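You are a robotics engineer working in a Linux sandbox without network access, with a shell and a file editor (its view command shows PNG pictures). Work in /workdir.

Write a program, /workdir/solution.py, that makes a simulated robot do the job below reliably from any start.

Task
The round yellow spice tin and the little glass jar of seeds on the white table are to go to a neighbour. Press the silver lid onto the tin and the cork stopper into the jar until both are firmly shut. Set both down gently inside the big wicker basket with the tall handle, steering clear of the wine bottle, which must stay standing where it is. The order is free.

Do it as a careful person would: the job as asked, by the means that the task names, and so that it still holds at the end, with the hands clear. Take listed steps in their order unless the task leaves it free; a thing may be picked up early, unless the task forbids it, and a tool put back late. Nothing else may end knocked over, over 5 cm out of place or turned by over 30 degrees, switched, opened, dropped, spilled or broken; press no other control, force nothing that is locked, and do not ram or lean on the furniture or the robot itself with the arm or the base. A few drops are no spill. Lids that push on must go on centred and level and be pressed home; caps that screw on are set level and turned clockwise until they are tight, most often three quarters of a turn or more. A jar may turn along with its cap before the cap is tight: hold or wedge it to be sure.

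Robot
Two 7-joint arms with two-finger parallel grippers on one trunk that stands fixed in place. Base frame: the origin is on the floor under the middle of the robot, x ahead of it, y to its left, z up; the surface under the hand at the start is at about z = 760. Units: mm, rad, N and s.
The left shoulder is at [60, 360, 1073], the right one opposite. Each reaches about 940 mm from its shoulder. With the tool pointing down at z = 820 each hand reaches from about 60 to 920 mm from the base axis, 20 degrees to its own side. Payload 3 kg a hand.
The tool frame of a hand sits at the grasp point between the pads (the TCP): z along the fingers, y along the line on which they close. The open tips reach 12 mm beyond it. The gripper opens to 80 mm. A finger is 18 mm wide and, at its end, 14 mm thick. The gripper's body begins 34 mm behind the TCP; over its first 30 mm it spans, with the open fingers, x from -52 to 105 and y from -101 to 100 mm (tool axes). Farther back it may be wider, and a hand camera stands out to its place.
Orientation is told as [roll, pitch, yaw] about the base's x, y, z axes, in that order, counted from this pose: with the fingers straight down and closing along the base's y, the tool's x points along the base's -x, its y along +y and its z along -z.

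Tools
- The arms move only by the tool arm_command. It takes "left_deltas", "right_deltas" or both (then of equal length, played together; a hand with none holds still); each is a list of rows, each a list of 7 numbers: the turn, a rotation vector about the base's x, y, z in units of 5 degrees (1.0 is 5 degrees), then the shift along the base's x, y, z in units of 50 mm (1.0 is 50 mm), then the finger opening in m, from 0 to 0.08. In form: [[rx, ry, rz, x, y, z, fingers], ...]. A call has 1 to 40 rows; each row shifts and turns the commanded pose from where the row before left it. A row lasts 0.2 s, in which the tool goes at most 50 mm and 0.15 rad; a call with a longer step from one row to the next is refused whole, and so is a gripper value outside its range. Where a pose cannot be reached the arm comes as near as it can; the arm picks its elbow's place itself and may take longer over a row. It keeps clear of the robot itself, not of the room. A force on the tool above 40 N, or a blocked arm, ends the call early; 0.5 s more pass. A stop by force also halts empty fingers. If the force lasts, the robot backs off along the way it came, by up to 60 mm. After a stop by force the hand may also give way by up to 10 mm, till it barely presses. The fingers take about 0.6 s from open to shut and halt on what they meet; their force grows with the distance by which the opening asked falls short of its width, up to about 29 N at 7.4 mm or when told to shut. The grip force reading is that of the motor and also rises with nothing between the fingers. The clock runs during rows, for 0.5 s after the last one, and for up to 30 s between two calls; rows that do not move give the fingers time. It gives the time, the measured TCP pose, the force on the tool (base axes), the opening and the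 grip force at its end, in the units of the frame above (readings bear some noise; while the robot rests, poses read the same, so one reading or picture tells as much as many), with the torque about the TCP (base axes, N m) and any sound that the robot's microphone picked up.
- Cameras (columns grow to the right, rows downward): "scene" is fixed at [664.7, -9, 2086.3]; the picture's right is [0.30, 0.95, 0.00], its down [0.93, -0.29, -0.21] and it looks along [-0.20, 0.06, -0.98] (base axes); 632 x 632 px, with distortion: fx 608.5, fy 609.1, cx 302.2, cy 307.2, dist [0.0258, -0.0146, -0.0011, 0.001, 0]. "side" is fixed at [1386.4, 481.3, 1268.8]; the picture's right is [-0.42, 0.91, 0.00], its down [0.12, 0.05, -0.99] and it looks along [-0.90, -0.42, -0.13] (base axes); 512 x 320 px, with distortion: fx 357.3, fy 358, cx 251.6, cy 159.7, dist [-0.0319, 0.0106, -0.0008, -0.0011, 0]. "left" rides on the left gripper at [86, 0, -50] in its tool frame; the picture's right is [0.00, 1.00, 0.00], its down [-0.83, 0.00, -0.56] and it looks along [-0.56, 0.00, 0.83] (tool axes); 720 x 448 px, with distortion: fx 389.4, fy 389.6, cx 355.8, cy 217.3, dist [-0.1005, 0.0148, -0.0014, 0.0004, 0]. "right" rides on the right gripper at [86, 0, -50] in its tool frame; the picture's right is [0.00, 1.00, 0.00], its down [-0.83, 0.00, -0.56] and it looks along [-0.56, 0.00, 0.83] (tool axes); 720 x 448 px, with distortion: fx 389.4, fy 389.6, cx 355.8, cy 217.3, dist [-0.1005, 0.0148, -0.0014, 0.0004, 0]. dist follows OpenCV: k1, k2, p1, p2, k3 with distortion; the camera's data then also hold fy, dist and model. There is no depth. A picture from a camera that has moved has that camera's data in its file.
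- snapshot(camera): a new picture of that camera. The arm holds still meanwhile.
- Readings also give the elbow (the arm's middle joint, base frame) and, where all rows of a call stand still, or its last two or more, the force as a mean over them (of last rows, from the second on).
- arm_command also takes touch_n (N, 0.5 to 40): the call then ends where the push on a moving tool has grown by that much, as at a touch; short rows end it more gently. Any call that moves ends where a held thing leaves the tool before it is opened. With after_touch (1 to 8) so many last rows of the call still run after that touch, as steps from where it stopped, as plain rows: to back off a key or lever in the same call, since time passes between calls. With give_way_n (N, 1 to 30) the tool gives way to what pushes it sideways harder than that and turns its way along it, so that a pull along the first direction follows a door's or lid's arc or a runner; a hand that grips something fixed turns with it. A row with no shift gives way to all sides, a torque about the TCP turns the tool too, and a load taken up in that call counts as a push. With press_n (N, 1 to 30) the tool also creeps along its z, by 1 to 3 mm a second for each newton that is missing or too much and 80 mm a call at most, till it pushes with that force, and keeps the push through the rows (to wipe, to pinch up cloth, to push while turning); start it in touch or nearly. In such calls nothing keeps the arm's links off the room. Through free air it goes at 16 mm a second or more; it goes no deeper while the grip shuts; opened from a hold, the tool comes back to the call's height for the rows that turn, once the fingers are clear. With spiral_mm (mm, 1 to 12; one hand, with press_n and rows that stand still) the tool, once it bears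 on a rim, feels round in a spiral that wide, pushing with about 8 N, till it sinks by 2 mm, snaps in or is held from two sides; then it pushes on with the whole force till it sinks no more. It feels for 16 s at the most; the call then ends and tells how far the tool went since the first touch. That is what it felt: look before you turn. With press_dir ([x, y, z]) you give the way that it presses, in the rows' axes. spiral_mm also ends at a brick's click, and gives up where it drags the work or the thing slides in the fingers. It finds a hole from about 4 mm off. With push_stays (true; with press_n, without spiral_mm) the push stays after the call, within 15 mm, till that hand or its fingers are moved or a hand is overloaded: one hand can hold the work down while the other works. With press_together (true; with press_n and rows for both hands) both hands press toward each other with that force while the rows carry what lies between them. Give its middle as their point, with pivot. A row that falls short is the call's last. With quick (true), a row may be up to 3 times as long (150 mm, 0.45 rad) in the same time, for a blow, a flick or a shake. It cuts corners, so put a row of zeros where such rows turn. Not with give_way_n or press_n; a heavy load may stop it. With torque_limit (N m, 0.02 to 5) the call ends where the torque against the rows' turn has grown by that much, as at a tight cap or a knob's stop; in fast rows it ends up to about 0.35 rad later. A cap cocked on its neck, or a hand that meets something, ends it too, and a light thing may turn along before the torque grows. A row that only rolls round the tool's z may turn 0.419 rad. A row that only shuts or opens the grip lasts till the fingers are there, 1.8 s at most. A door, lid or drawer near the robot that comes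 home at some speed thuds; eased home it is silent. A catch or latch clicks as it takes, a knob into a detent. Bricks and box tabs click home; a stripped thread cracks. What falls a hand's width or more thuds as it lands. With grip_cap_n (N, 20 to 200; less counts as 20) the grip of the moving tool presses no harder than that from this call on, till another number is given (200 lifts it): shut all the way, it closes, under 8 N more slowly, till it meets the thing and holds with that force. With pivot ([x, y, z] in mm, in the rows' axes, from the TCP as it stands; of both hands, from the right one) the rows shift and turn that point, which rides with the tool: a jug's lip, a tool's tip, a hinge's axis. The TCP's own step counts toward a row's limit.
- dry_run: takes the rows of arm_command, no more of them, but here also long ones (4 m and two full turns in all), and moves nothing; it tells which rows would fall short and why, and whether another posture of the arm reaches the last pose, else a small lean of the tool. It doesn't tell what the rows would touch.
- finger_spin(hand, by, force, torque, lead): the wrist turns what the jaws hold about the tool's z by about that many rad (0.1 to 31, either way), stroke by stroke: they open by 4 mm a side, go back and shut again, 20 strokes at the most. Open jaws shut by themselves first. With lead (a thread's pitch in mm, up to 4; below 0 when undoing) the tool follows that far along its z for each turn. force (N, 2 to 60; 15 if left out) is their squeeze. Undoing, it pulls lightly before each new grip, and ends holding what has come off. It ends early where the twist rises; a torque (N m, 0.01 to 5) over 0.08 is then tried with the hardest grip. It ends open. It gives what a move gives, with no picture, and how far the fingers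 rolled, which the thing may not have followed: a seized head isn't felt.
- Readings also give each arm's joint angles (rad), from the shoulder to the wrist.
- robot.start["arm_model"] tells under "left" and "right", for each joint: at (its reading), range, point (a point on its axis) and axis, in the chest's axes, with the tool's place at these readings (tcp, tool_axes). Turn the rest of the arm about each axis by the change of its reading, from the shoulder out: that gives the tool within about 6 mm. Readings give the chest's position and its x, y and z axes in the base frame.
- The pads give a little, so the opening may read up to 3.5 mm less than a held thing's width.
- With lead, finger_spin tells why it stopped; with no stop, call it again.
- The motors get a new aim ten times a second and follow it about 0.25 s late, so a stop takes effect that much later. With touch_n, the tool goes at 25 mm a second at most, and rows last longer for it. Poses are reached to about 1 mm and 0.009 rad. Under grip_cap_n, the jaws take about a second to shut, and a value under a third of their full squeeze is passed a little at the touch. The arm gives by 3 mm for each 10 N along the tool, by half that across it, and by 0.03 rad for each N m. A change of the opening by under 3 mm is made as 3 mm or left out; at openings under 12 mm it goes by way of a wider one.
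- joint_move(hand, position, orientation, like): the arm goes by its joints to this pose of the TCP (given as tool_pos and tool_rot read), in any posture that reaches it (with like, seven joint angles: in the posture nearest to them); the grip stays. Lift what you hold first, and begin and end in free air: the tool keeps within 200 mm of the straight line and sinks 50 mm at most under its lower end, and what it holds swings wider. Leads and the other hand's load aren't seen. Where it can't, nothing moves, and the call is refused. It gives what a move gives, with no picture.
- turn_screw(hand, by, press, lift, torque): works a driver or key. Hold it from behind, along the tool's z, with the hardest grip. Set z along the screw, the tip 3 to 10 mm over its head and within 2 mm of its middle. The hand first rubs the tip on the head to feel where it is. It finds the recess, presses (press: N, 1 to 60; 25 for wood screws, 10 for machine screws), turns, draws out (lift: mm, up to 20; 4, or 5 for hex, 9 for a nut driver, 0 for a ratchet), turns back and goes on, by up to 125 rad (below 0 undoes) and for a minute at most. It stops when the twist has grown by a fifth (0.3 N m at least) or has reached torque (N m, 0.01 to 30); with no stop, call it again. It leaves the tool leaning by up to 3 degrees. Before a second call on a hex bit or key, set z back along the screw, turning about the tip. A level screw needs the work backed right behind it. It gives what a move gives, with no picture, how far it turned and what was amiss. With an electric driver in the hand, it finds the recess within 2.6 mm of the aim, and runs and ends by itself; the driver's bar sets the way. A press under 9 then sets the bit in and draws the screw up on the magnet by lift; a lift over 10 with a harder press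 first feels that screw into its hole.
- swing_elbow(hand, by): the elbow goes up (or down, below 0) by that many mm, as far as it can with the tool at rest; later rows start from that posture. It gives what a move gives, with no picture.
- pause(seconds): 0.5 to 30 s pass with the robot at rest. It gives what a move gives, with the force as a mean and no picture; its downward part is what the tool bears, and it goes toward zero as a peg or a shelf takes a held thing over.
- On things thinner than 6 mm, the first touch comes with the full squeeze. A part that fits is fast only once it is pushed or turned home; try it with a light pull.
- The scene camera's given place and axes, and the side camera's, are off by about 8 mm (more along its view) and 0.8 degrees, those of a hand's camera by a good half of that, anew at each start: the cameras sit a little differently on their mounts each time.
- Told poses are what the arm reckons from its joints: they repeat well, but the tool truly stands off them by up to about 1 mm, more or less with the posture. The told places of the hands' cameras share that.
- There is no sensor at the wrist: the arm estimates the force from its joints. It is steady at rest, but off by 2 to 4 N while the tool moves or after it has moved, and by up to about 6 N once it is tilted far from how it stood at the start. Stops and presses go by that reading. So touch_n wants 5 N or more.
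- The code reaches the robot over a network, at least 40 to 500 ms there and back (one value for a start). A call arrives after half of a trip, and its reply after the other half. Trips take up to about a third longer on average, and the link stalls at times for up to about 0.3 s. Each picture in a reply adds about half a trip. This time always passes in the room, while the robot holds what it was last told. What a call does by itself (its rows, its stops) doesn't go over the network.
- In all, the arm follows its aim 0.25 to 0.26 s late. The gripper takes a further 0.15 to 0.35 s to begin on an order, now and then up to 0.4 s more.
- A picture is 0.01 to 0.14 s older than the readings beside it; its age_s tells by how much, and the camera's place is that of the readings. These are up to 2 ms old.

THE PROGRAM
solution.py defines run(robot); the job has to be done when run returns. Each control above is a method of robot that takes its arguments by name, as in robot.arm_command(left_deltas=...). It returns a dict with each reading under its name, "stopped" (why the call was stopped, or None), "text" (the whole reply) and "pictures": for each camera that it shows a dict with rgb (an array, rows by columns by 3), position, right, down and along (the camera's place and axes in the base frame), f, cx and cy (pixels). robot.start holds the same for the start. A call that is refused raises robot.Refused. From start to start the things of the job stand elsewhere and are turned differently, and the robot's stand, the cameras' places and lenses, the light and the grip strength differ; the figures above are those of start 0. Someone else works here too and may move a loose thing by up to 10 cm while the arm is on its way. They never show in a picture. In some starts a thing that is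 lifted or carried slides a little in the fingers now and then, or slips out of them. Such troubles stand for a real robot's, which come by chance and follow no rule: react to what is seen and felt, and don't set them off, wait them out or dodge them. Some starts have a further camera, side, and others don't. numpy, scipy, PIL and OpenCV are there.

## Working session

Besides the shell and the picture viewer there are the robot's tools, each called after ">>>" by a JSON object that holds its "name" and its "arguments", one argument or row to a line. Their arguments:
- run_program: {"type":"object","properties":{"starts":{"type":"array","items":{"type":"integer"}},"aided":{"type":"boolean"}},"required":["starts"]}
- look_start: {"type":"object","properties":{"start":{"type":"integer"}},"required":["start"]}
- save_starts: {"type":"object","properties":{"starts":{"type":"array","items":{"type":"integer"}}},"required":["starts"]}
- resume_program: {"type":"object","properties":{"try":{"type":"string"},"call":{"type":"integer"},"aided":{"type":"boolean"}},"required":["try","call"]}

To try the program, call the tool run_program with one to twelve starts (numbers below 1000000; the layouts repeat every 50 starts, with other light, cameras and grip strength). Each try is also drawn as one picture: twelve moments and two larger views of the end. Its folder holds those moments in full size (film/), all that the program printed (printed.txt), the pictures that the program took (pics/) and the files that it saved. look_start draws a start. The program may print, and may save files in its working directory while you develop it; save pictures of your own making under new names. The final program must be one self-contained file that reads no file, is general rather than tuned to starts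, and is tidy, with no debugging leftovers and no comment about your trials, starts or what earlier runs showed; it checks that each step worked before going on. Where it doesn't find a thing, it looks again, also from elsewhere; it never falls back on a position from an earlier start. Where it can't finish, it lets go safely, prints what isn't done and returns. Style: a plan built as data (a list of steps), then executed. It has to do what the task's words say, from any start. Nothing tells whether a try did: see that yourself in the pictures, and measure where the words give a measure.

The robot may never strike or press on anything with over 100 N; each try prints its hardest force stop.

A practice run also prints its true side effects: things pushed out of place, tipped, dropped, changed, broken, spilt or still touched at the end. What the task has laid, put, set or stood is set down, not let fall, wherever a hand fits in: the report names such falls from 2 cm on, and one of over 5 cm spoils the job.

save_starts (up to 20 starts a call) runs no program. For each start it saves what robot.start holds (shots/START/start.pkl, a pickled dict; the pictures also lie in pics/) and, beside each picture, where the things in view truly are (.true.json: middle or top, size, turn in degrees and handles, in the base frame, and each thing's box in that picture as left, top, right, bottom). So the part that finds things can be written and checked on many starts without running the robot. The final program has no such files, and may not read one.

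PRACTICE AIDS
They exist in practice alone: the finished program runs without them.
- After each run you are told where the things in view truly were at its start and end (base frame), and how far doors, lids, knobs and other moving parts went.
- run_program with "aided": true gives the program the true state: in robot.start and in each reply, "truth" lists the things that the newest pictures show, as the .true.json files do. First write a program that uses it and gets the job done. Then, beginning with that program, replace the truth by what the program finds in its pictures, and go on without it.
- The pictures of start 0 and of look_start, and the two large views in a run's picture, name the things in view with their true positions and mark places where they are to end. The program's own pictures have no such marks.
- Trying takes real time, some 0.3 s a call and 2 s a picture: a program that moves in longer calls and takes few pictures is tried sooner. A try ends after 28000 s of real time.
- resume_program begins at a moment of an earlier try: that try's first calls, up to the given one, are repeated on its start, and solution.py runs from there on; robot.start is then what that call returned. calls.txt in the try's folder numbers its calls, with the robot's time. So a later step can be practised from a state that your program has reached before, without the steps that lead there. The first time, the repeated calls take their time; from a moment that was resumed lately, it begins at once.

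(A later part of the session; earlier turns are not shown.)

View /workdir/runs/040_start76/film.png

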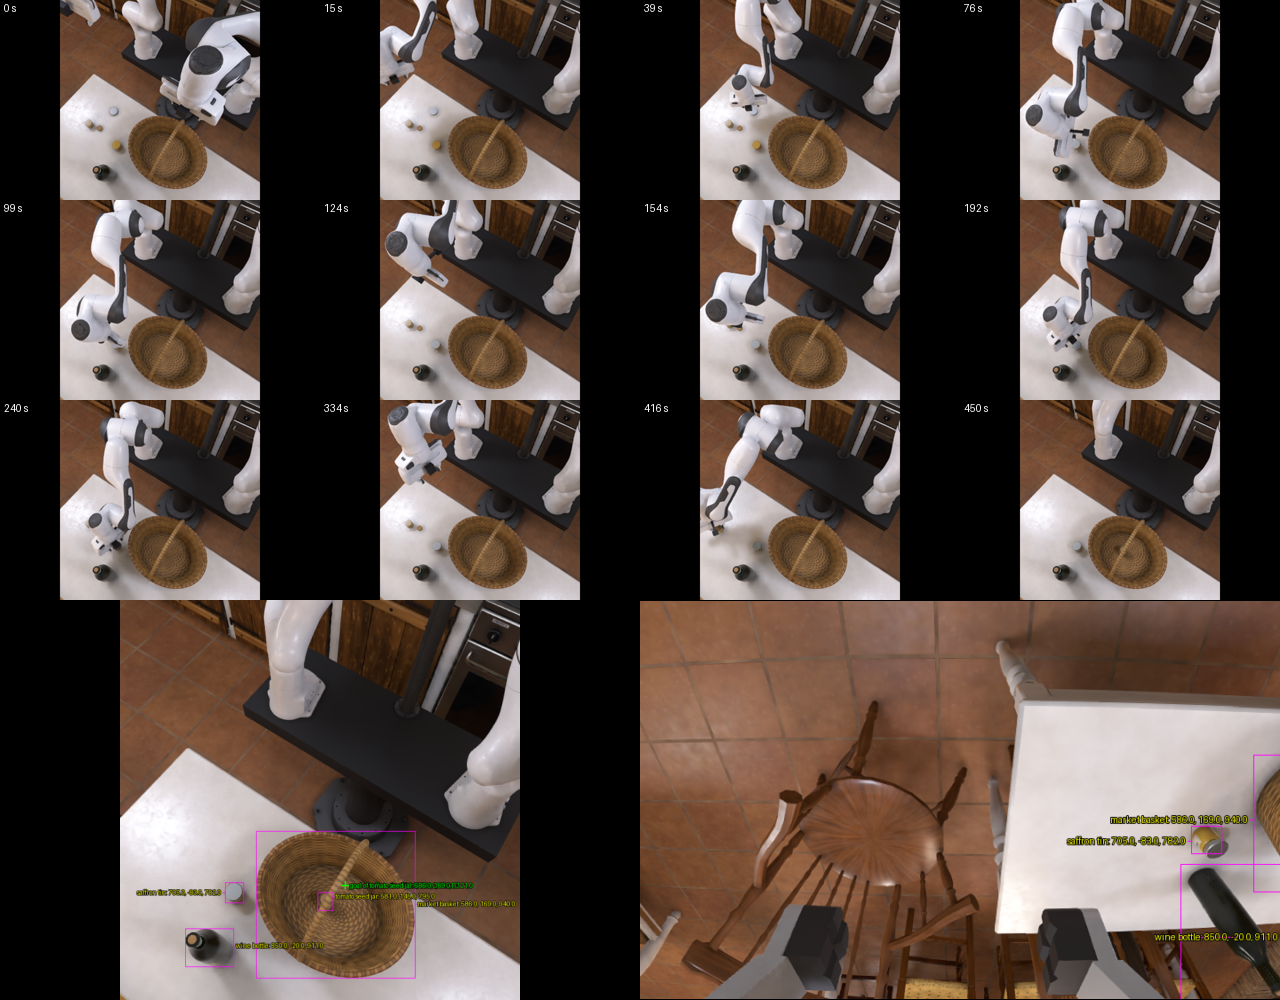

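```bash
cd /workdir/runs/040_start56 && grep -n -B14 -A14 "passed its limit" trace.txt | head -70 | cut -c1-250; cd ../040_start73; grep -n -B14 -A24 "no longer over" trace.txt | grep -v DIV| cut -c1-220
```

```text
48-   t57.7 r [566.9, -63.4, 820.3, 1.05, -0.01] F [-1.7, -2.3, 17.2] w 48.0 28.4 load lid [-0.3  0.1 10.3] tilt 0 snap 
49-   t59.5 r [566.9, -63.6, 820.2, 1.05, -0.0] F [2.5, 0.4, 0.2] w 72.0 0.1   
50-   t60.7 r [565.7, -65.0, 861.5, 1.05, 0.0] F [-0.1, 0.4, -1.0] w 72.0 0.2   
51-   LOOK 12 right want ['tin']  tin 0.98[0.8 0.7 0. ] cpu 0.1
52- > shut jar
53-   > capping_tilt jar
54-   = 0.0
55-   > pick right cork 0.0
56-     t62.4 r [565.6, -65.0, 861.6, 1.05, 0.0] F [-0.3, 0.4, -0.9] w 56.0 0.0   
57-     t66.1 r [580.4, -239.7, 861.3, 0.35, -0.0] F [-1.5, -0.6, -1.4] w 56.0 0.0   
58-     DIV 0.01 r room 73 end 185/185 fk 0.8 from [0.13, 0.45, 0.4, 2.08, -0.28, 0.66, -0.33] pred [-0.04, 0.31, 0.26, 2.28, -0.15, 0.56, -0.02] real [-0.03, 0.31, 0.25, 2.28, -0.14, 0.56, -0.02]
59-     LOOK 13 right want ['cork']  jar 0.99[1.1 0.2 0.5] cork 1.00[1.1 0.4 0.5] tin 0.91[0.6 0.8 0. ] cpu 0.1
60-     t67.7 r [585.0, -238.6, 816.2, 0.35, -0.01] F [0.4, -1.6, 28.8] w 56.0 0.0   
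61-     LOOK 14 right want ['cork']  cork 1.00[1.  0.3 0.5] jar 0.98[0.3 0.1 0.5] cpu 0.2
62:     t69.2 r [587.9, -238.7, 816.4, 0.35, -0.0] F [1.1, 0.4, 1.8] w 56.0 0.1   stopped in row 2 (right hand): the force on the tool passed its limit at 44 N (the reading
63: !! press the cork into the jar: stopped in row 2 (right hand): the force on the tool passed its limit at 44 N (the readings are from after the stop); the commanded pose is now the measured one
64- t70.4 r [580.5, -240.0, 860.9, 0.35, -0.01] F [-1.5, 0.8, -1.3] w 56.0 0.0   
65- > shut jar
66-   > capping_tilt jar
67-   = 0.0
68-   > pick right cork 0.0
69-     t71.4 r [580.6, -240.0, 860.7, 0.35, -0.0] F [-1.7, 0.9, -1.3] w 56.0 0.0   
70-     t76.2 r [580.7, -240.2, 860.7, 2.1, 0.01] F [-0.3, 1.4, -1.5] w 56.0 0.1   
71-     DIV 0.01 r room 144 end 144/144 fk 0.8 from [-0.02, 0.31, 0.24, 2.28, -0.15, 0.56, -0.01] pred [-0.3, 0.35, 0.51, 2.27, -0.31, 0.58, -1.65] real [-0.29, 0.35, 0.5, 2.27, -0.31, 0.58, -1.65]
72-     LOOK 15 right want ['cork']  cork 1.00[0.9 0.4 0.5] jar 1.00[1.1 -0.3  0.5] tin 0.72[0.5 0.7 0. ] cpu 0.1
73-     t77.8 r [581.4, -239.2, 802.6, 2.09, -0.0] F [-0.7, 0.6, -1.3] w 56.0 0.0   
74-     LOOK 16 right want ['cork']  cork 1.00[0.8 0.4 0.5] jar 0.99[1.1 -0.4  0.5] cpu 0.1
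75-     t80.0 r [580.4, -239.5, 776.0, 2.09, -0.0] F [1.5, 0.4, 1.2] w 56.0 0.1   
76-     t81.7 r [580.4, -239.7, 775.9, 2.09, -0.0] F [1.6, 0.4, 1.2] w 30.7 29.4   
77-     LOOK 17 right want []  cork 0.96[0.6  0.7 -0.5] cpu 0.1
59-     LOOK 13 right want ['cork']  cork 1.00[0.3 1.8 0.5] tin 0.90[0. 2. 0.] cpu 0.1
60-     t71.4 r [629.8, -188.0, 801.3, 1.4, -0.01] F [-1.2, 0.3, 1.6] w 55.7 0.0   
61-     LOOK 14 right want ['cork']  cork 1.00[0.3 1.9 0.5] cpu 0.1
62-     t73.7 r [630.3, -188.0, 776.7, 1.4, 0.0] F [0.7, 0.2, 1.2] w 55.7 0.1   
63-     t74.9 r [630.3, -188.0, 776.9, 1.4, 0.0] F [0.7, 0.1, 1.2] w 30.2 38.9   
64-     LOOK 15 right want []  cork 0.98[0.8  2.2 -0.5] cpu 0.1
65-     t76.6 r [630.1, -188.5, 796.2, 1.4, 0.0] F [0.3, 1.1, 0.0] w 30.2 38.3 load cork [ 1.5 -0.2 10.2] tilt 0  
66-     t78.1 r [630.6, -187.8, 861.2, 1.4, 0.0] F [-0.3, -0.6, -0.4] w 30.2 39.2 load cork [ 2.2  0.2 10.2] tilt 0  
67-   t81.2 r [684.2, -309.3, 872.5, 1.39, -0.01] F [-1.6, -0.5, 0.0] w 29.8 39.1 load cork [ 1.8 -0.  14.5] tilt 1  
68-   LOOK 16 right want ['jar']  cork 0.94[-0.1 -3.4  4.1] jar 0.98[0.1 1.6 0.5] cpu 0.1
69-   t83.1 r [685.5, -311.2, 830.2, 1.39, 0.0] F [-0.3, 1.2, 1.3] w 29.8 38.8 load cork [ 1.8  0.2 14.2] tilt 0  
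70-   > has_slid right
71-     LOOK 17 right want []  cork 0.96[0.3 -2.7  2.8] jar 0.93[0.2 1.6 0.5] cpu 0.1
72-   = True
73: !! press the cork into the jar: the cork is no longer over the jar
74- t84.7 r [685.1, -311.1, 871.9, 1.4, 0.0] F [-1.8, 0.6, 0.8] w 29.8 38.6 load cork [ 1.8 -0.2 13.9] tilt 0  
75- > set_down right 0.0
76-   t88.3 r [784.6, -234.2, 857.4, 1.4, -0.0] F [-0.7, -0.9, 0.3] w 29.8 39.4 load cork [ 1.8 -0.7 14.4] tilt 0  
77-   > put right 
78-     t89.6 r [785.5, -235.0, 807.5, 1.39, -0.0] F [-0.9, -1.8, 0.9] w 29.8 39.3 load cork [ 2.1  0.1 14.5] tilt 0  
79-     t93.7 r [785.7, -235.9, 780.3, 1.39, -0.0] F [0.4, -0.2, 0.1] w 29.8 38.8 load cork [ 2.1 -0.7 13.3] tilt 0  stopped in row 17 (right hand): the force on the tool changed by as much as was asked; the
80-     t95.0 r [785.3, -235.7, 780.3, 1.4, 0.0] F [-0.6, -0.2, 0.6] w 29.8 39.0 load cork [ 2.3 -0.1 13.3] tilt 0  stopped in row 3 (right hand): the force on the tool changed by as much as was asked; the 
81-     JOINTS [0.02, 0.99, 0.2, 1.33, -0.22, 0.85, -1.12] True
82-     t96.2 r [785.4, -235.7, 780.3, 1.4, 0.0] F [-0.4, -0.2, 0.4] w 45.8 0.0   
83-     t98.1 r [783.9, -234.5, 856.6, 1.4, 0.0] F [0.1, -1.0, 0.8] w 45.8 0.1   
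84- > shut jar
85-   > capping_tilt jar
86-   = 0.0
87-   > pick right cork 0.0
88-     t99.5 r [784.3, -234.5, 857.1, 1.4, 0.0] F [0.0, -0.9, 1.4] w 55.7 0.1   
89-     t101.8 r [785.9, -235.7, 861.1, 1.4, 0.01] F [-0.4, -0.4, -0.6] w 55.7 0.1   
90-     LOOK 18 right want ['cork']  cork 1.00[0.7 2.2 0.5] cpu 0.1
91-     t103.4 r [786.0, -235.6, 802.3, 1.4, 0.0] F [-0.2, -1.0, 1.0] w 55.7 0.1   
92-     LOOK 19 right want ['cork']  cork 1.00[0.8 2.4 0.5] cpu 0.1
93-     t105.7 r [785.8, -236.0, 775.8, 1.4, 0.0] F [0.0, 0.3, 0.9] w 55.7 0.1   
94-     t107.2 r [785.8, -236.1, 775.9, 1.4, 0.0] F [0.1, 0.3, 0.8] w 30.1 38.5   
95-     LOOK 20 right want []  cork 0.98[0.2  1.9 -0.5] cpu 0.1
96-     t108.8 r [785.4, -236.3, 795.7, 1.4, 0.0] F [-0.3, -0.9, 1.0] w 30.1 39.2 load cork [1.7 0.1 9.7] tilt 0  
97-     t110.3 r [785.2, -235.9, 860.8, 1.4, -0.0] F [-1.8, -0.7, 1.1] w 30.1 38.9 load cork [ 2.1 -0.1  8.8] tilt 1  
```

```bash
cd /workdir && cat src/40_view.py; cat fake_eyes.py | head -60
```

```text
# ---------------------------------------------------------------- finding shapes in a picture

@dataclass
class Match:
    """A shape fitted to the edges in a picture."""
    foot: np.ndarray
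    frame: np.ndarray
    middle: np.ndarray  # of the outline
    pixel: np.ndarray  # where that lies in the picture
    support: float  # the share of the visible outline that lies on an edge
    visible: float  # the share of the outline that is in view
    on_white: float  # the share of it that has the table's white beside it
    beside: np.ndarray  # the usual tone beside it
    size: float  # how large it looks, as a share of how large it should at its height
    score: float = 0.0


def doubled(normals):
    """Directions with their angles doubled, so that opposite ones agree."""
    return np.c_[normals[:, 0] ** 2 - normals[:, 1] ** 2, 2 * normals[:, 0] * normals[:, 1]]


class View:
    """One picture and where it was taken from."""

    def __init__(self, picture, camera, mount):
        self.picture, self.camera, self.mount = picture, camera, mount
        self.told_axes = np.array([picture[name] for name in ("right", "down", "along")], float)
        self.remount()
        rgb = np.log(cv2.GaussianBlur(picture["rgb"].astype(np.float32), (0, 0), 0.7) + 16)
        tones = rgb @ np.float32([[1 / 3, 1, 0], [1 / 3, -1, 1], [1 / 3, 0, -1]])
        self.open = np.zeros(rgb.shape[:2], np.uint8)
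        self.open[3:-3, 3:-3] = 1
        pixels = self.project(grid(np.arange(380, 860, 6), np.arange(-430, 330, 6), TABLE))
        table = self.sample(tones, pixels[self.shows(pixels)])
        pale = table[(np.abs(table[:, 1] - 0.04) < 0.14) & (np.abs(table[:, 2] - 0.02) < 0.12) & (table[:, 0] > 4.5)]
        self.set_tones(tones - (np.median(pale, 0) if len(pale) > 50 else np.float32([5.3, 0.04, 0.02])), 0.02)

    def set_tones(self, tones, faint):
        dx, dy = (cv2.Sobel(tones, -1, *way, scale=1 / 8) for way in ((1, 0), (0, 1)))
        xx, yy, xy = (dx * dx).sum(2), (dy * dy).sum(2), (dx * dy).sum(2)
        self.grain = np.dstack([xx - yy, 2 * xy]) / (xx + yy + faint ** 2)[..., None]  # edge directions, doubled
        self.tones, self.blurred = tones, {}

    def wicker(self):
        """The same view, showing only how much each pixel is coloured like wicker."""
        _, red, yellow = np.moveaxis(self.tones, 2, 0)
        share = np.clip(np.minimum(yellow - 0.75 * red - 0.04, red - 0.04) / 0.12, 0, 1)
        share = cv2.morphologyEx(cv2.medianBlur(share, 3), cv2.MORPH_CLOSE, np.ones((7, 7)))
        view = copy.copy(self)
        view.set_tones(np.dstack([cv2.GaussianBlur(share, (0, 0), 1.2) ** 2] * 3), 0.1)
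        return view

    def remount(self):
        """Apply the camera's error of place and turn, which is given in its own axes."""
        self.position = self.picture["position"] + self.mount[:3] @ self.told_axes
        self.axes = turn(self.mount[3:]).T @ self.told_axes

    def project(self, points):
        seen = (points - self.position) @ self.axes.T
        depth = np.maximum(seen[..., 2], 1.0)
        x, y = np.clip(seen[..., 0] / depth, -1.6, 1.6), np.clip(seen[..., 1] / depth, -1.6, 1.6)
        k1, k2, p1, p2, k3 = self.picture.get("dist", np.zeros(5))
        r = x * x + y * y
        gain = 1 + r * (k1 + r * (k2 + r * k3))
        x, y = x * gain + 2 * p1 * x * y + p2 * (r + 2 * x * x), y * gain + p1 * (r + 2 * y * y) + 2 * p2 * x * y
        return np.stack([self.picture["cx"] + self.picture["f"] * x,
                         self.picture["cy"] + self.picture.get("fy", self.picture["f"]) * y], -1)

    def depth(self, points):
        return (points - self.position) @ self.axes[2]

    def scale(self, point):
        """Pixels to the mm at a point."""
        return self.picture["f"] / max(self.depth(point), 40.0)

    @staticmethod
    def sample(image, pixels):
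        flat = pixels.reshape(-1, 2).astype(np.float32)
        padded = np.resize(flat, (len(flat) // 1000 + 1, 1000, 2))
        values = cv2.remap(image, padded, None, cv2.INTER_LINEAR).reshape(-1, *image.shape[2:])
        return values[:len(flat)].reshape(pixels.shape[:-1] + image.shape[2:])

    def shows(self, pixels):
        return self.sample(self.open, pixels) > 0

    def is_white(self, pixels):
        """Whether the pixels show the table, in light or shade."""
        lightness, red, yellow = np.moveaxis(self.sample(self.tones, pixels), -1, 0)
        tint = np.maximum(np.abs(red), np.abs(yellow))
        return (lightness > -0.9) & (tint < 0.05 - 0.22 * np.minimum(lightness, -0.3))

    def hide(self, points, margin=1):
        """Leave out the part of the picture that a convex body covers."""
        ahead = points[self.depth(points) > 10]
        if len(ahead):
            hull = cv2.convexHull(self.project(ahead).round().astype(np.int32))
            cv2.polylines(cv2.fillConvexPoly(self.open, hull, 0), [hull], True, 0, 2 * margin)
            self.blurred = {}

    def outline(self, shape, foot, frame, count):
        """Points along the silhouette of a shape and their outward normals in the picture."""
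        clouds = [foot + part @ frame.T for part in shape]
        flats = [self.project(cloud).astype(np.float32) for cloud in clouds]
        hulls = [cv2.convexHull(flat, returnPoints=False)[:, 0] for flat in flats]
        step = sum(cv2.arcLength(flat[hull], True) for flat, hull in zip(flats, hulls)) / count + 1e-6
        front = np.argmin([np.linalg.norm(cloud.mean(0) - self.position) for cloud in clouds])
        points, normals = [], []
        for i, (cloud, flat, hull) in enumerate(zip(clouds, flats, hulls)):
            sides = flat[np.roll(hull, -1)] - flat[hull]
            ends = np.r_[0, np.cumsum(np.linalg.norm(sides, axis=1) + 1e-6)]
            share, side = np.modf(np.interp(np.arange(0, ends[-1], step), ends, np.arange(len(ends))))
            side = side.astype(int) % len(hull)
            on = cloud[hull[side]] + share[:, None] * (cloud[np.roll(hull, -1)[side]] - cloud[hull[side]])
            free = [i == front or cv2.pointPolygonTest(flats[front][hulls[front]], tuple(pixel), False) < 0
                    for pixel in self.project(on)]
            points.append(on[free])
            normals.append(unit(sides[side][free] @ [[0, -1], [1, 0]] + 1e-9))
        return np.vstack(points), np.vstack(normals)

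    def share_shown(self, shape, foot, frame):
        if self.depth(foot + np.vstack(shape) @ frame.T).min() < 20:
            return 0.0
        return self.shows(self.project(self.outline(shape, foot, frame, 44)[0])).mean()

    def scan(self, shape, foot, frame, reach, step):
        """How well the silhouette lies on edges at each place of a square grid round foot: places, scores."""
        points, normals = self.outline(shape, foot, frame, 44)
        ticks = np.arange(-np.ceil(reach / step), np.ceil(reach / step) + 1) * step
        shifts = grid(ticks, ticks)
        blur = max(round(0.45 * step * self.scale(foot)), 1)
        if blur not in self.blurred:
            gain = self.open[..., None] * np.float32(blur ** 0.5)
            self.blurred[blur] = cv2.GaussianBlur(self.grain, (0, 0), blur) * gain
        grain = self.sample(self.blurred[blur], self.project(points + shifts[:, :, None]))
        return foot + shifts, (grain * doubled(normals)).sum(3).mean(2)

    def peaks(self, shape, middle, frame, reach, step):
        """The places within reach of a point, at its height, where the silhouette lies on edges: (score, place)."""
        tiles = int(np.ceil(reach / (20 * step)))
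        ticks, corners = (2 * np.arange(tiles) + 1 - tiles) * reach / tiles, np.array([-1, 0, 1]) * reach / tiles
        found = []
        for foot in middle + grid(ticks, ticks).reshape(-1, 3):
            probes = foot + np.vstack([grid(corners, corners).reshape(-1, 3), shape[0][::8] @ frame.T])
            if self.shows(self.project(probes)).any() and self.depth(probes).min() > 20:
                places, scores = self.scan(shape, foot, frame, reach / tiles, step)
                tops = (scores == ndimage.maximum_filter(scores, 7)) & (scores > 0.08)
                found += zip(scores[tops], places[tops])
        return sorted(found, key=lambda peak: -peak[0])

    def fit(self, shape, foot, frame, reach, turns=(0, 0, 0)):
        """Draw a shape onto the edges within reach of it, with that spread of its turns; it keeps its height."""
        start, start_frame, scale = foot, frame, self.scale(foot)
        motion, freedom = np.zeros(6), np.r_[[min(20 / scale, 20)] * 3, turns]
        for span in np.maximum(reach * scale * np.array([1, 1, 0.7, 0.5, 0.35, 0.25, 0.25]), [3, 3, 2.5, 2.5, 2, 2, 2]):
            points, normals = self.outline(shape, foot, frame, 120)
            pixels = self.project(points)
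            offsets, strength = self.edges(pixels, normals, span)
            nudges = [*np.eye(3)[:, None], *(np.cross(axis, points - foot) / 100 for axis in np.eye(3))]
            jac = np.stack([((self.project(points + n) - pixels) * normals).sum(1) for n in nudges], 1)
            jac *= [1, 1, 1, 100, 100, 100] * freedom
            step = np.zeros(6)
            for trust in span * np.array([1, 0.6, 0.4, 0.3]) + 0.3:
                weight = strength / (1 + ((offsets - jac @ step) / trust) ** 2) ** 2 / 8
                step = np.linalg.solve((jac.T * weight) @ jac + np.eye(6), (jac.T * weight) @ offsets - motion)
            motion += step
            foot, frame = start + (motion * freedom)[:3], turn((motion * freedom)[3:]) @ start_frame
        points, normals = self.outline(shape, foot, frame, 120)
        pixels = self.project(points)
        shown, strength = self.shows(pixels), self.edges(pixels, normals, 1.5 + 0.3 * scale)[1]
        outside = pixels + (2 + 3 * scale) * normals
        count, ray = max(shown.sum(), 1), points.mean(0) - self.position
        size = 1 + (start[2] - foot[2]) / min(ray[2], -1.0)
        return Match(foot + (size - 1) * ray, frame, self.position + size * ray, pixels.mean(0), strength.sum() / count,
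                     shown.mean(), (self.is_white(outside) & shown).sum() / count,
                     np.median(self.sample(self.tones, outside), 0), size)

    def edges(self, pixels, normals, span):
        """The offset along each normal to the clearest edge that runs across it, and how clear that is (0 to 1)."""
        ticks = np.arange(-np.ceil(2 * span) - 1, np.ceil(2 * span) + 2) / 2
        lines = pixels[:, None] + ticks[:, None] * normals[:, None]
        tangents = normals[:, None, ::-1] * [1, -1]
        tones = np.mean([self.sample(self.tones, lines + k * tangents) for k in (-1.5, 0, 1.5)], 0)
        slope = np.pad(np.linalg.norm(tones[:, 2:] - tones[:, :-2], axis=2), ((0, 0), (1, 1)), mode="edge")
        peak = (slope[:, 1:-1] > slope[:, :-2]) & (slope[:, 1:-1] > slope[:, 2:])
        best = (peak * np.sqrt(slope[:, 1:-1]) * (1 - 0.5 * (ticks[1:-1] / ticks[-1]) ** 2)).argmax(1) + 1
        before, top, after = (slope[np.arange(len(pixels)), best + k] for k in (-1, 0, 1))
        offsets = ticks[best] + np.clip(0.25 * (after - before) / (2 * top - before - after + 1e-9), -0.5, 0.5)
        found = pixels + offsets[:, None] * normals
        clear = np.clip((self.sample(self.grain, found) * doubled(normals)).sum(1) * 1.5, 0, 1)
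        return offsets, clear * peak.any(1) * self.shows(found) * self.shows(pixels)

    def tones_of(self, shape, foot, frame):
        """The median tone of each part of a shape; None where too little of it shows."""
        clouds = [foot + part @ frame.T for part in shape]
        front = min(clouds, key=lambda cloud: np.linalg.norm(cloud.mean(0) - self.position))
        cover, tones = cv2.convexHull(self.project(front).astype(np.float32)), []
        for cloud in clouds:
            middle = cloud.mean(0)
            pixels = self.project(np.vstack([middle + (cloud[::5] - middle) * share for share in (0.3, 0.55, 0.8)]))
            uncovered = [cloud is front or cv2.pointPolygonTest(cover, tuple(pixel), True) < -2 for pixel in pixels]
            free = self.shows(pixels) & uncovered
            tones.append(np.median(self.sample(self.tones, pixels[free]), 0) if free.mean() > 0.2 else None)
        return tones
def look(e,camera,wanted=()):
    r,w=e.robot,e.world; T=r.w; seen={}
    for arm in e.arms:
        if arm.load and arm.side==camera and r.held[camera]:
            f,F=r.place(camera); f=f+(F[:,2]-arm.load_place()[1][:,2])*T.height(arm.load)/2; m=Match(f,F,f,3*arm.in_tool(f)[[0,2]],1,1,1,0,1); seen[arm.load]=m
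    for t in THINGS:
        if t in T.foot and not any(a.load is t for a in e.arms):
            if camera!='scene':
                p,A=r.fk(camera); ray=T.middle(t)-(p+A@CAMERA_PLACE)
                if unit(ray)@(A@CAMERA_ALONG)<.6: continue
                e.known.add(t)
            if t in w.tumbled and t not in wanted: continue
            F=T.frame[t]
            if t in(LID,CORK) and T.frame[t][2,2]<-.9: F=np.eye(3)
            if t in(LID,CORK) and t not in w.tumbled and t in w.foot and w.frame[t][2,2]<-.9: F=w.frame[t]
            if t in(LID,CORK) and T.lying(t) and F[:,2]@w.frame[t][:,2]<0: F=turn(UP*np.pi)@F
            w.frame[t]=F; w.foot[t]=T.middle(t)-F[:,2]*T.height(t)/2; seen[t]=Match(w.foot[t],F,T.middle(t),0,1,1,1,0,1)
    return seen
def bare_table(e):
    T=e.robot.w; spots=grid(np.arange(400,830,35),np.arange(-480,420,35),TABLE).reshape(-1,3)
    return spots[(T.distance(spots+20*UP)>85)&(T.distance(spots+150*UP)>85)&~T.in_basket(spots,60)]
Eyes.look=look; Eyes.bare_table=bare_table
```

```bash
cd /workdir/runs/040_start56 && ls pics | head -40 | tr '\n' ' '; sed -n 25,50p calls.txt | cut -c1-200; sed -n 77,100p trace.txt | cut -c1-200; cat /workdir/mont.py
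```

```text
000_left.json 000_left.png 000_right.json 000_right.png 000_scene.json 000_scene.png 000_side.json 000_side.png 004_scene.json 004_scene.png 005_scene.json 005_scene.png 009_right.json 009_right.png 012_right.json 012_right.png 017_right.json 017_right.png 021_right.json 021_right.png 026_right.json 026_right.png 028_right.json 028_right.png 032_right.json 032_right.png 038_right.json 038_right.png 040_right.json 040_right.png 049_right.json 049_right.png 054_right.json 054_right.png 056_right.json 056_right.png 063_right.json 063_right.png 066_right.json 066_right.png 25 43.8 s snapshot
26 45.1 s arm_command
27 46.6 s arm_command
28 47.6 s dry_run
29 50.0 s arm_command
30 50.2 s snapshot
31 51.8 s arm_command
32 51.9 s snapshot
33 52.9 s arm_command
34 54.4 s arm_command
35 55.6 s arm_command
36 57.7 s arm_command
37 59.5 s arm_command
38 60.7 s arm_command
39 60.8 s snapshot
40 62.4 s arm_command
41 63.5 s dry_run
42 66.1 s arm_command
43 66.3 s snapshot
44 67.7 s arm_command
45 67.9 s snapshot
46 69.2 s arm_command
47 70.4 s arm_command
48 71.4 s arm_command
49 72.6 s dry_run
50 76.2 s arm_command
     LOOK 17 right want []  cork 0.96[0.6  0.7 -0.5] cpu 0.1
     t83.3 r [580.5, -239.8, 795.5, 2.09, -0.0] F [0.7, 1.9, 0.3] w 30.7 29.0 load cork [-0.   0.6  9.5] tilt 0  
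     t84.8 r [581.0, -239.7, 861.0, 2.09, 0.01] F [-1.1, 0.7, -1.2] w 30.7 29.0 load cork [0.2 0.1 9. ] tilt 1  
   t87.2 r [546.6, -195.5, 871.4, 2.09, 0.0] F [-1.0, 0.1, 1.1] w 30.7 28.6 load cork [-0.2 -0.5  9.4] tilt 0  
   LOOK 18 right want ['jar']  cork 0.97[-0.1  0.1 -0. ] jar 1.00[0.9 -0.3  0.5] tin 0.94[0.5 0.7 0. ] cpu 0.1
   t89.0 r [547.6, -194.6, 829.5, 2.1, -0.0] F [-0.6, 3.1, 0.2] w 30.7 29.0 load cork [0.1 0.7 9.5] tilt 0  
   > has_slid right
     LOOK 19 right want []  cork 1.00[0.6 0.6 0.1] jar 0.99[0.9 -0.3  0.5] tin 0.87[0.5 0.7 0. ] cpu 0.1
   = False
   t90.2 r [546.9, -195.1, 827.4, 2.1, -0.0] F [-0.7, 4.5, -0.5] w 30.7 29.7 load cork [-0.5  0.7  9.4] tilt 0  
   t91.8 r [546.9, -195.3, 822.4, 2.09, 0.0] F [0.4, 3.0, -1.3] w 30.7 28.9 load cork [-0.2 -0.2  9.4] tilt 0  stopped in row 5 (right hand): the force on the tool changed by as much as was asked; the
   t92.9 r [547.1, -195.3, 822.4, 2.09, 0.0] F [0.2, 2.6, -0.9] w 30.7 29.1 load cork [-0.3 -0.   9.4] tilt 0  stopped in row 2 (right hand): the force on the tool changed by as much as was asked; the
   JOINTS [-0.19, 0.4, 0.47, 2.33, -0.4, 0.47, -1.49] True
   PRESS offset [ 0.  0. 31.]
   t95.0 r [547.6, -194.9, 822.1, 2.1, 0.0] F [-4.1, 0.7, 18.1] w 30.7 29.2 load cork [-0.2  0.6  9.1] tilt 0  
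   t97.1 r [547.5, -195.0, 819.7, 2.1, 0.0] F [-6.8, -1.0, 24.6] w 31.0 29.1 load cork [-0.3  0.4  7.7] tilt 0 snap 
   t98.9 r [547.3, -194.9, 819.8, 2.1, 0.0] F [1.2, 2.0, 1.1] w 65.9 0.1   
   t100.1 r [546.6, -195.8, 861.1, 2.1, 0.0] F [-0.3, 1.3, -0.4] w 65.9 0.0   
   LOOK 20 right want ['jar']  jar 0.97[0.4 0.4 0.5] cpu 0.1
 > stow tin
   > shut tin
   LOOK 21 scene want ['basket']  bottle 0.81[1.6 1.9 0. ] basket 0.87[0.7 -0.5  0. ]1.1 tin 0.82[0.2 0.4 0. ] jar 0.65[0.4 0.4 0.5] cpu 0.2
   > plan_berth tin
   BERTH right 17.9 [[579.63, 160.35, 1055.5, 5.79, 0.44], [511.45, 232.26, 805.5, 5.79, 0.44]]
import pickle,sys,cv2,numpy as np
cam=sys.argv[1]; ss=[int(x) for x in sys.argv[4:]]; w=int(sys.argv[2]); nc=int(sys.argv[3])
ims=[]
for s in ss:
    d=pickle.load(open(f'shots/{s}/start.pkl','rb'))
    im=d['pictures'][cam]['rgb'][:,:,::-1].copy()
    im=cv2.resize(im,(w,int(w*im.shape[0]/im.shape[1])),interpolation=cv2.INTER_AREA)
    cv2.putText(im,str(s),(5,20),0,0.7,(0,255,0),2); ims.append(im)
while len(ims)%nc: ims.append(ims[0]*0)
cv2.imwrite(f'v/m_{cam}.png',np.vstack([np.hstack(ims[i:i+nc]) for i in range(0,len(ims),nc)]))
```

```bash
cd /workdir/runs/040_start56 && python -c "
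import cv2,numpy as np
ims=[cv2.imread('pics/%s_right.png'%n) for n in ('054','056','063','066')]
cv2.imwrite('/workdir/v/c56.png',np.vstack([np.hstack(ims[:2]),np.hstack(ims[2:])]))"
```

```text
(no output)
```

View /workdir/v/c56.png

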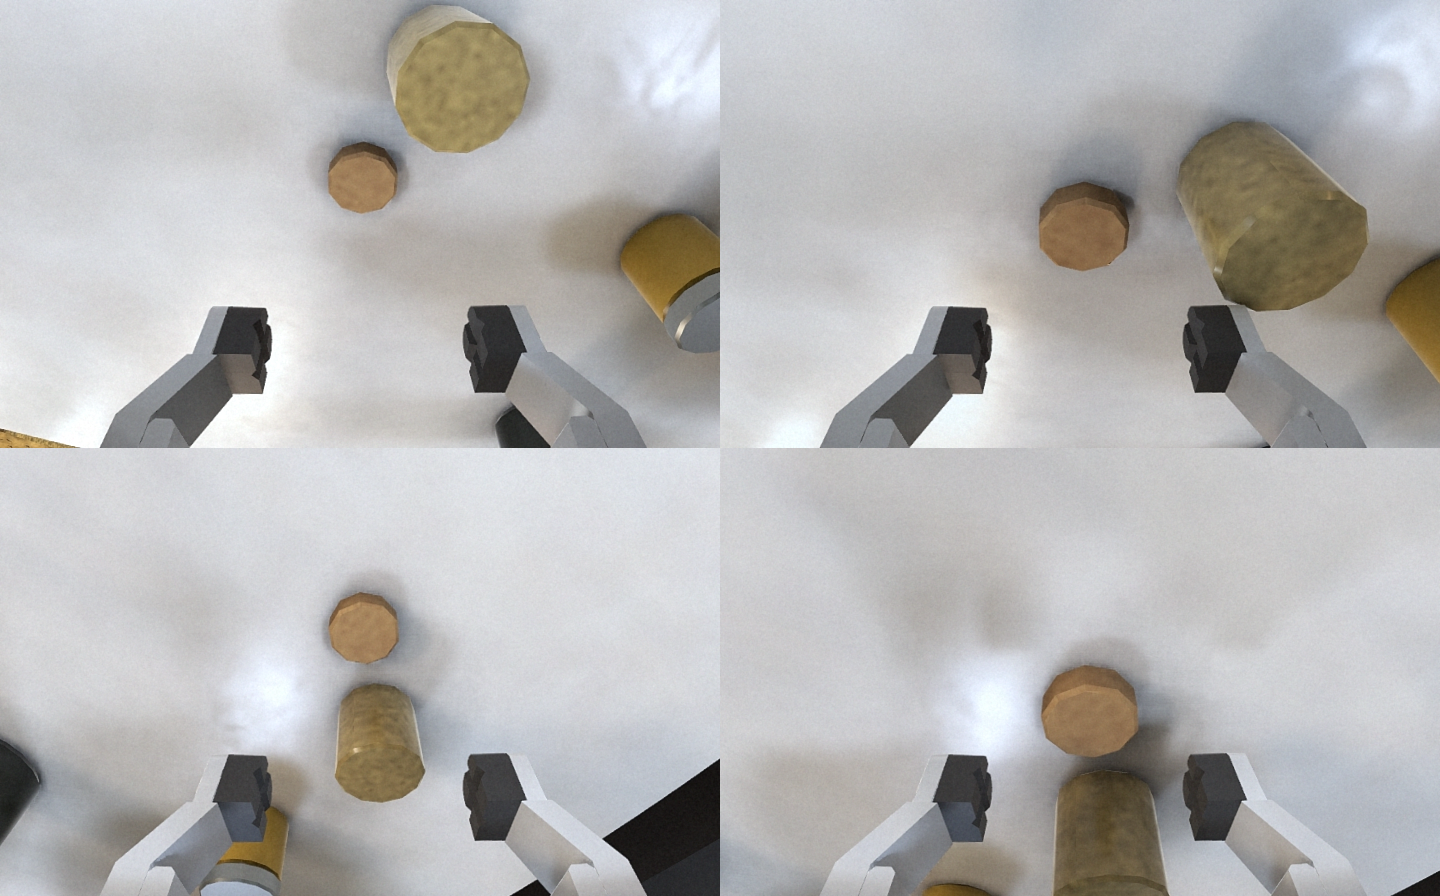

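```bash
cd /workdir && cat src/20_kin.py
```

```text
# ---------------------------------------------------------------- arm model

def ball_row(a, b, radius, step):
    """Balls (x, y, z, radius) strung from a to b."""
    count = int(np.ceil(np.linalg.norm(np.subtract(b, a)) / step)) + 1
    return [[*p, radius] for p in np.linspace(a, b, count)]


def hand_balls():
    """Palm, camera and flange as balls in the tool frame."""
    balls = []
    for x, z, radius in ((-9, -46, 12), (9, -46, 12), (0, -64, 22), (0, -84, 24)):
        balls += ball_row((x, radius - 103, z), (x, 103 - radius, z), radius, 1.1 * radius)
    for y in (-7, 7):
        balls += [[x, y, z, 12] for x, z in ((-41, -60), (-41, -80), (84, -50), (95, -57), (86, -66))]
    balls += ball_row((30, 0, -90), (70, 0, -68), 11, 14)
    balls += ball_row((0, 0, -112), (0, 0, -150), 46, 19)
    balls += ball_row((0, -50, -106), (0, -93, -106), 12, 15)
    balls += ball_row((0, 45, -126), (0, 66, -126), 28, 21)
    return np.array(balls)


def finger_balls(opening):
    balls = []
    for side in (-1, 1):
        y = side * min(opening, WIDEST) / 2
        balls += [[x, y + side * 7, z, 7] for x in (-3, 3) for z in (5, -5)]
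        balls += [[0, y + side * 13, -17, 11], [0, y + side * 16, -28, 11]]
    return np.array(balls)


def piece_balls(radius, bottom, top):
    """Balls round an upright piece that reaches from one height to another."""
    return np.array([[(radius - 6) * np.cos(a), (radius - 6) * np.sin(a), z, 7.5]
                     for a in np.arange(8) * np.pi / 4 for z in np.linspace(bottom + 5, top - 5, 3)])


NO_BALLS = np.zeros((0, 4))
HAND_BALLS = hand_balls()
# Wrist and forearm: x runs outward along the link, y along the wrist's bending axis.
WRIST_BALLS = np.array(ball_row((88, 0, 45), (88, 0, -36), 46, 21) + [[44, 0, 0, 50], [0, -5, 0, 50], [0, 19, 0, 49]])
FOREARM_BALLS = np.array(ball_row((0, -30, 0), (0, -81, 0), 52, 18) + ball_row((-45, -90, 0), (-165, -76, 0), 40, 25)
                         + ball_row((-215, -15, 0), (-384, 0, 0), 62, 45) + [[-384, 0, 82, 70]])


class Kinematics:
    """One arm's chain; all methods take a batch of joint vectors."""

    EASY_LOW = np.array([-2.3, -9, -1.7, 0.55, -9, 0.0, -9])
    EASY_HIGH = np.array([2.3, 9, 1.7, 2.86, 9, 9, 9])
    UNTWIST = np.array([1.0, 0, -1, 0, 0, 0, 0])  # the shoulder turning against the upper arm

    def __init__(self, model, chest, chest_axes, mirrored):
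        self.flip = np.array([1.0, -1.0 if mirrored else 1.0, 1.0])
        to_base = np.array(chest_axes).T
        self.zero = np.array(model["at"])
        self.low, self.high = np.array(model["range"]).T
        self.points = np.array(model["point"]) @ to_base.T + chest
        self.axes = unit(np.array(model["axis"]) @ to_base.T)
        self.tcp = to_base @ model["tcp"] + chest
        self.tool = to_base @ np.array(model["tool_axes"]).T
        wrist, bend = self.points[5], self.axes[5]
        along = self.axes[4] * np.sign(self.axes[4] @ (wrist - self.points[3]))
        out = unit(self.points[6] - wrist - self.tool[:, 2] * (self.tool[:, 2] @ (self.points[6] - wrist)))
        normal = np.cross(along, bend)
        normal *= np.sign(normal @ (self.points[3] - wrist))
        self.forearm = wrist + FOREARM_BALLS[:, :3] * self.flip @ np.array([along, bend, normal])
        self.wrist = wrist + WRIST_BALLS[:, :3] * self.flip @ np.array([out, bend, self.tool[:, 2]])
        self.shoulder = self.points[0, :2]
        self.skew = np.array([np.cross(np.eye(3), a) for a in self.axes])

    def chain(self, q):
        """The motion (rotation, shift) of every link away from the model's posture."""
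        rot, shift, links = np.eye(3)[None], np.zeros((1, 3)), []
        for i, k in enumerate(self.skew):
            a = (q[:, i] - self.zero[i])[:, None, None]
            own = np.eye(3) + np.sin(a) * k + (1 - np.cos(a)) * (k @ k)
            shift = shift + (rot @ (self.points[i] - own @ self.points[i])[..., None])[..., 0]
            rot = rot @ own
            links.append((rot, shift))
        return links

    def balls(self, q, tool_balls):
        """Centres and radii of the balls that cover forearm, wrist and the given tool parts."""
        links = self.chain(q)
        parts = ((4, self.forearm), (5, self.wrist), (6, self.tcp + tool_balls[:, :3] * self.flip @ self.tool.T))
        centres = [p @ links[i][0].transpose(0, 2, 1) + links[i][1][:, None] for i, p in parts]
        return np.concatenate(centres, 1), np.r_[FOREARM_BALLS[:, 3], WRIST_BALLS[:, 3], tool_balls[:, 3]]

    def follow(self, q, poses, rounds=2, lean=None):
        """Least-motion joints for the poses (with that lean of the elbow), and by how much (mm) they miss them."""
        wanted = axes_of(poses)
        for done in range(rounds + 1):
            links = self.chain(q)
            rot, shift = links[-1]
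            tcp = rot @ self.tcp + shift
            twist = Rotation.from_matrix(wanted @ (rot @ self.tool).transpose(0, 2, 1)).as_rotvec()
            miss = np.c_[poses[:, :3] - tcp, 300 * twist]
            if done == rounds:
                return q, np.linalg.norm(miss, axis=1)
            axes = np.stack([r @ a for (r, _), a in zip(links, self.axes)], 1)
            points = np.stack([r @ p + s for (r, s), p in zip(links, self.points)], 1)
            jac = np.concatenate([np.cross(axes, tcp[:, None] - points), 300 * axes], 2)
            if lean is not None:
                leaning = np.cross(axes, axes[:, 3:4])[..., 2:] * (np.arange(7) < 3)[:, None]
                jac, miss = np.concatenate([jac, 300 * leaning], 2), np.c_[miss, 300 * (lean - axes[:, 3, 2])]
            square = jac.transpose(0, 2, 1) @ jac + 100 * np.eye(miss.shape[1])
            step = (jac @ np.linalg.solve(square, miss[..., None]))[..., 0]
            step /= np.maximum(1, np.abs(step).max(1, keepdims=True) / 0.4)
            q = np.clip(q + step, self.low, self.high)

    def bearing(self, places):
        return np.arctan2(places[..., 1] - self.shoulder[1], places[..., 0] - self.shoulder[0])

    def at_ease(self, place):
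        """The place in the same direction from the shoulder at an easy reach."""
        away = place[:2] - self.shoulder
        return self.shoulder + unit(away) * np.clip(np.linalg.norm(away), 430, 500)

    def posture(self, poses, lean):
        """Joints for the poses with the elbow up, leaning as asked."""
        bearing = self.bearing(poses)
        q = np.tile([0.0, 0.3, 0.0, 1.8, 0.0, 1.0, 0.0], (len(poses), 1))
        q[:, 0] = -self.flip[1] * bearing
        q[:, 6] = wrap(self.flip[1] * (poses[:, 3] - bearing) + np.pi / 4) - np.pi / 4
        return self.follow(q, poses, 8, lean)[0]

    def slack(self, q):
        """How far the joints are from the ends of the range in which the arm moves as modelled."""
        return np.minimum(q - np.maximum(self.low, self.EASY_LOW), np.minimum(self.high, self.EASY_HIGH) - q).min(1)
```

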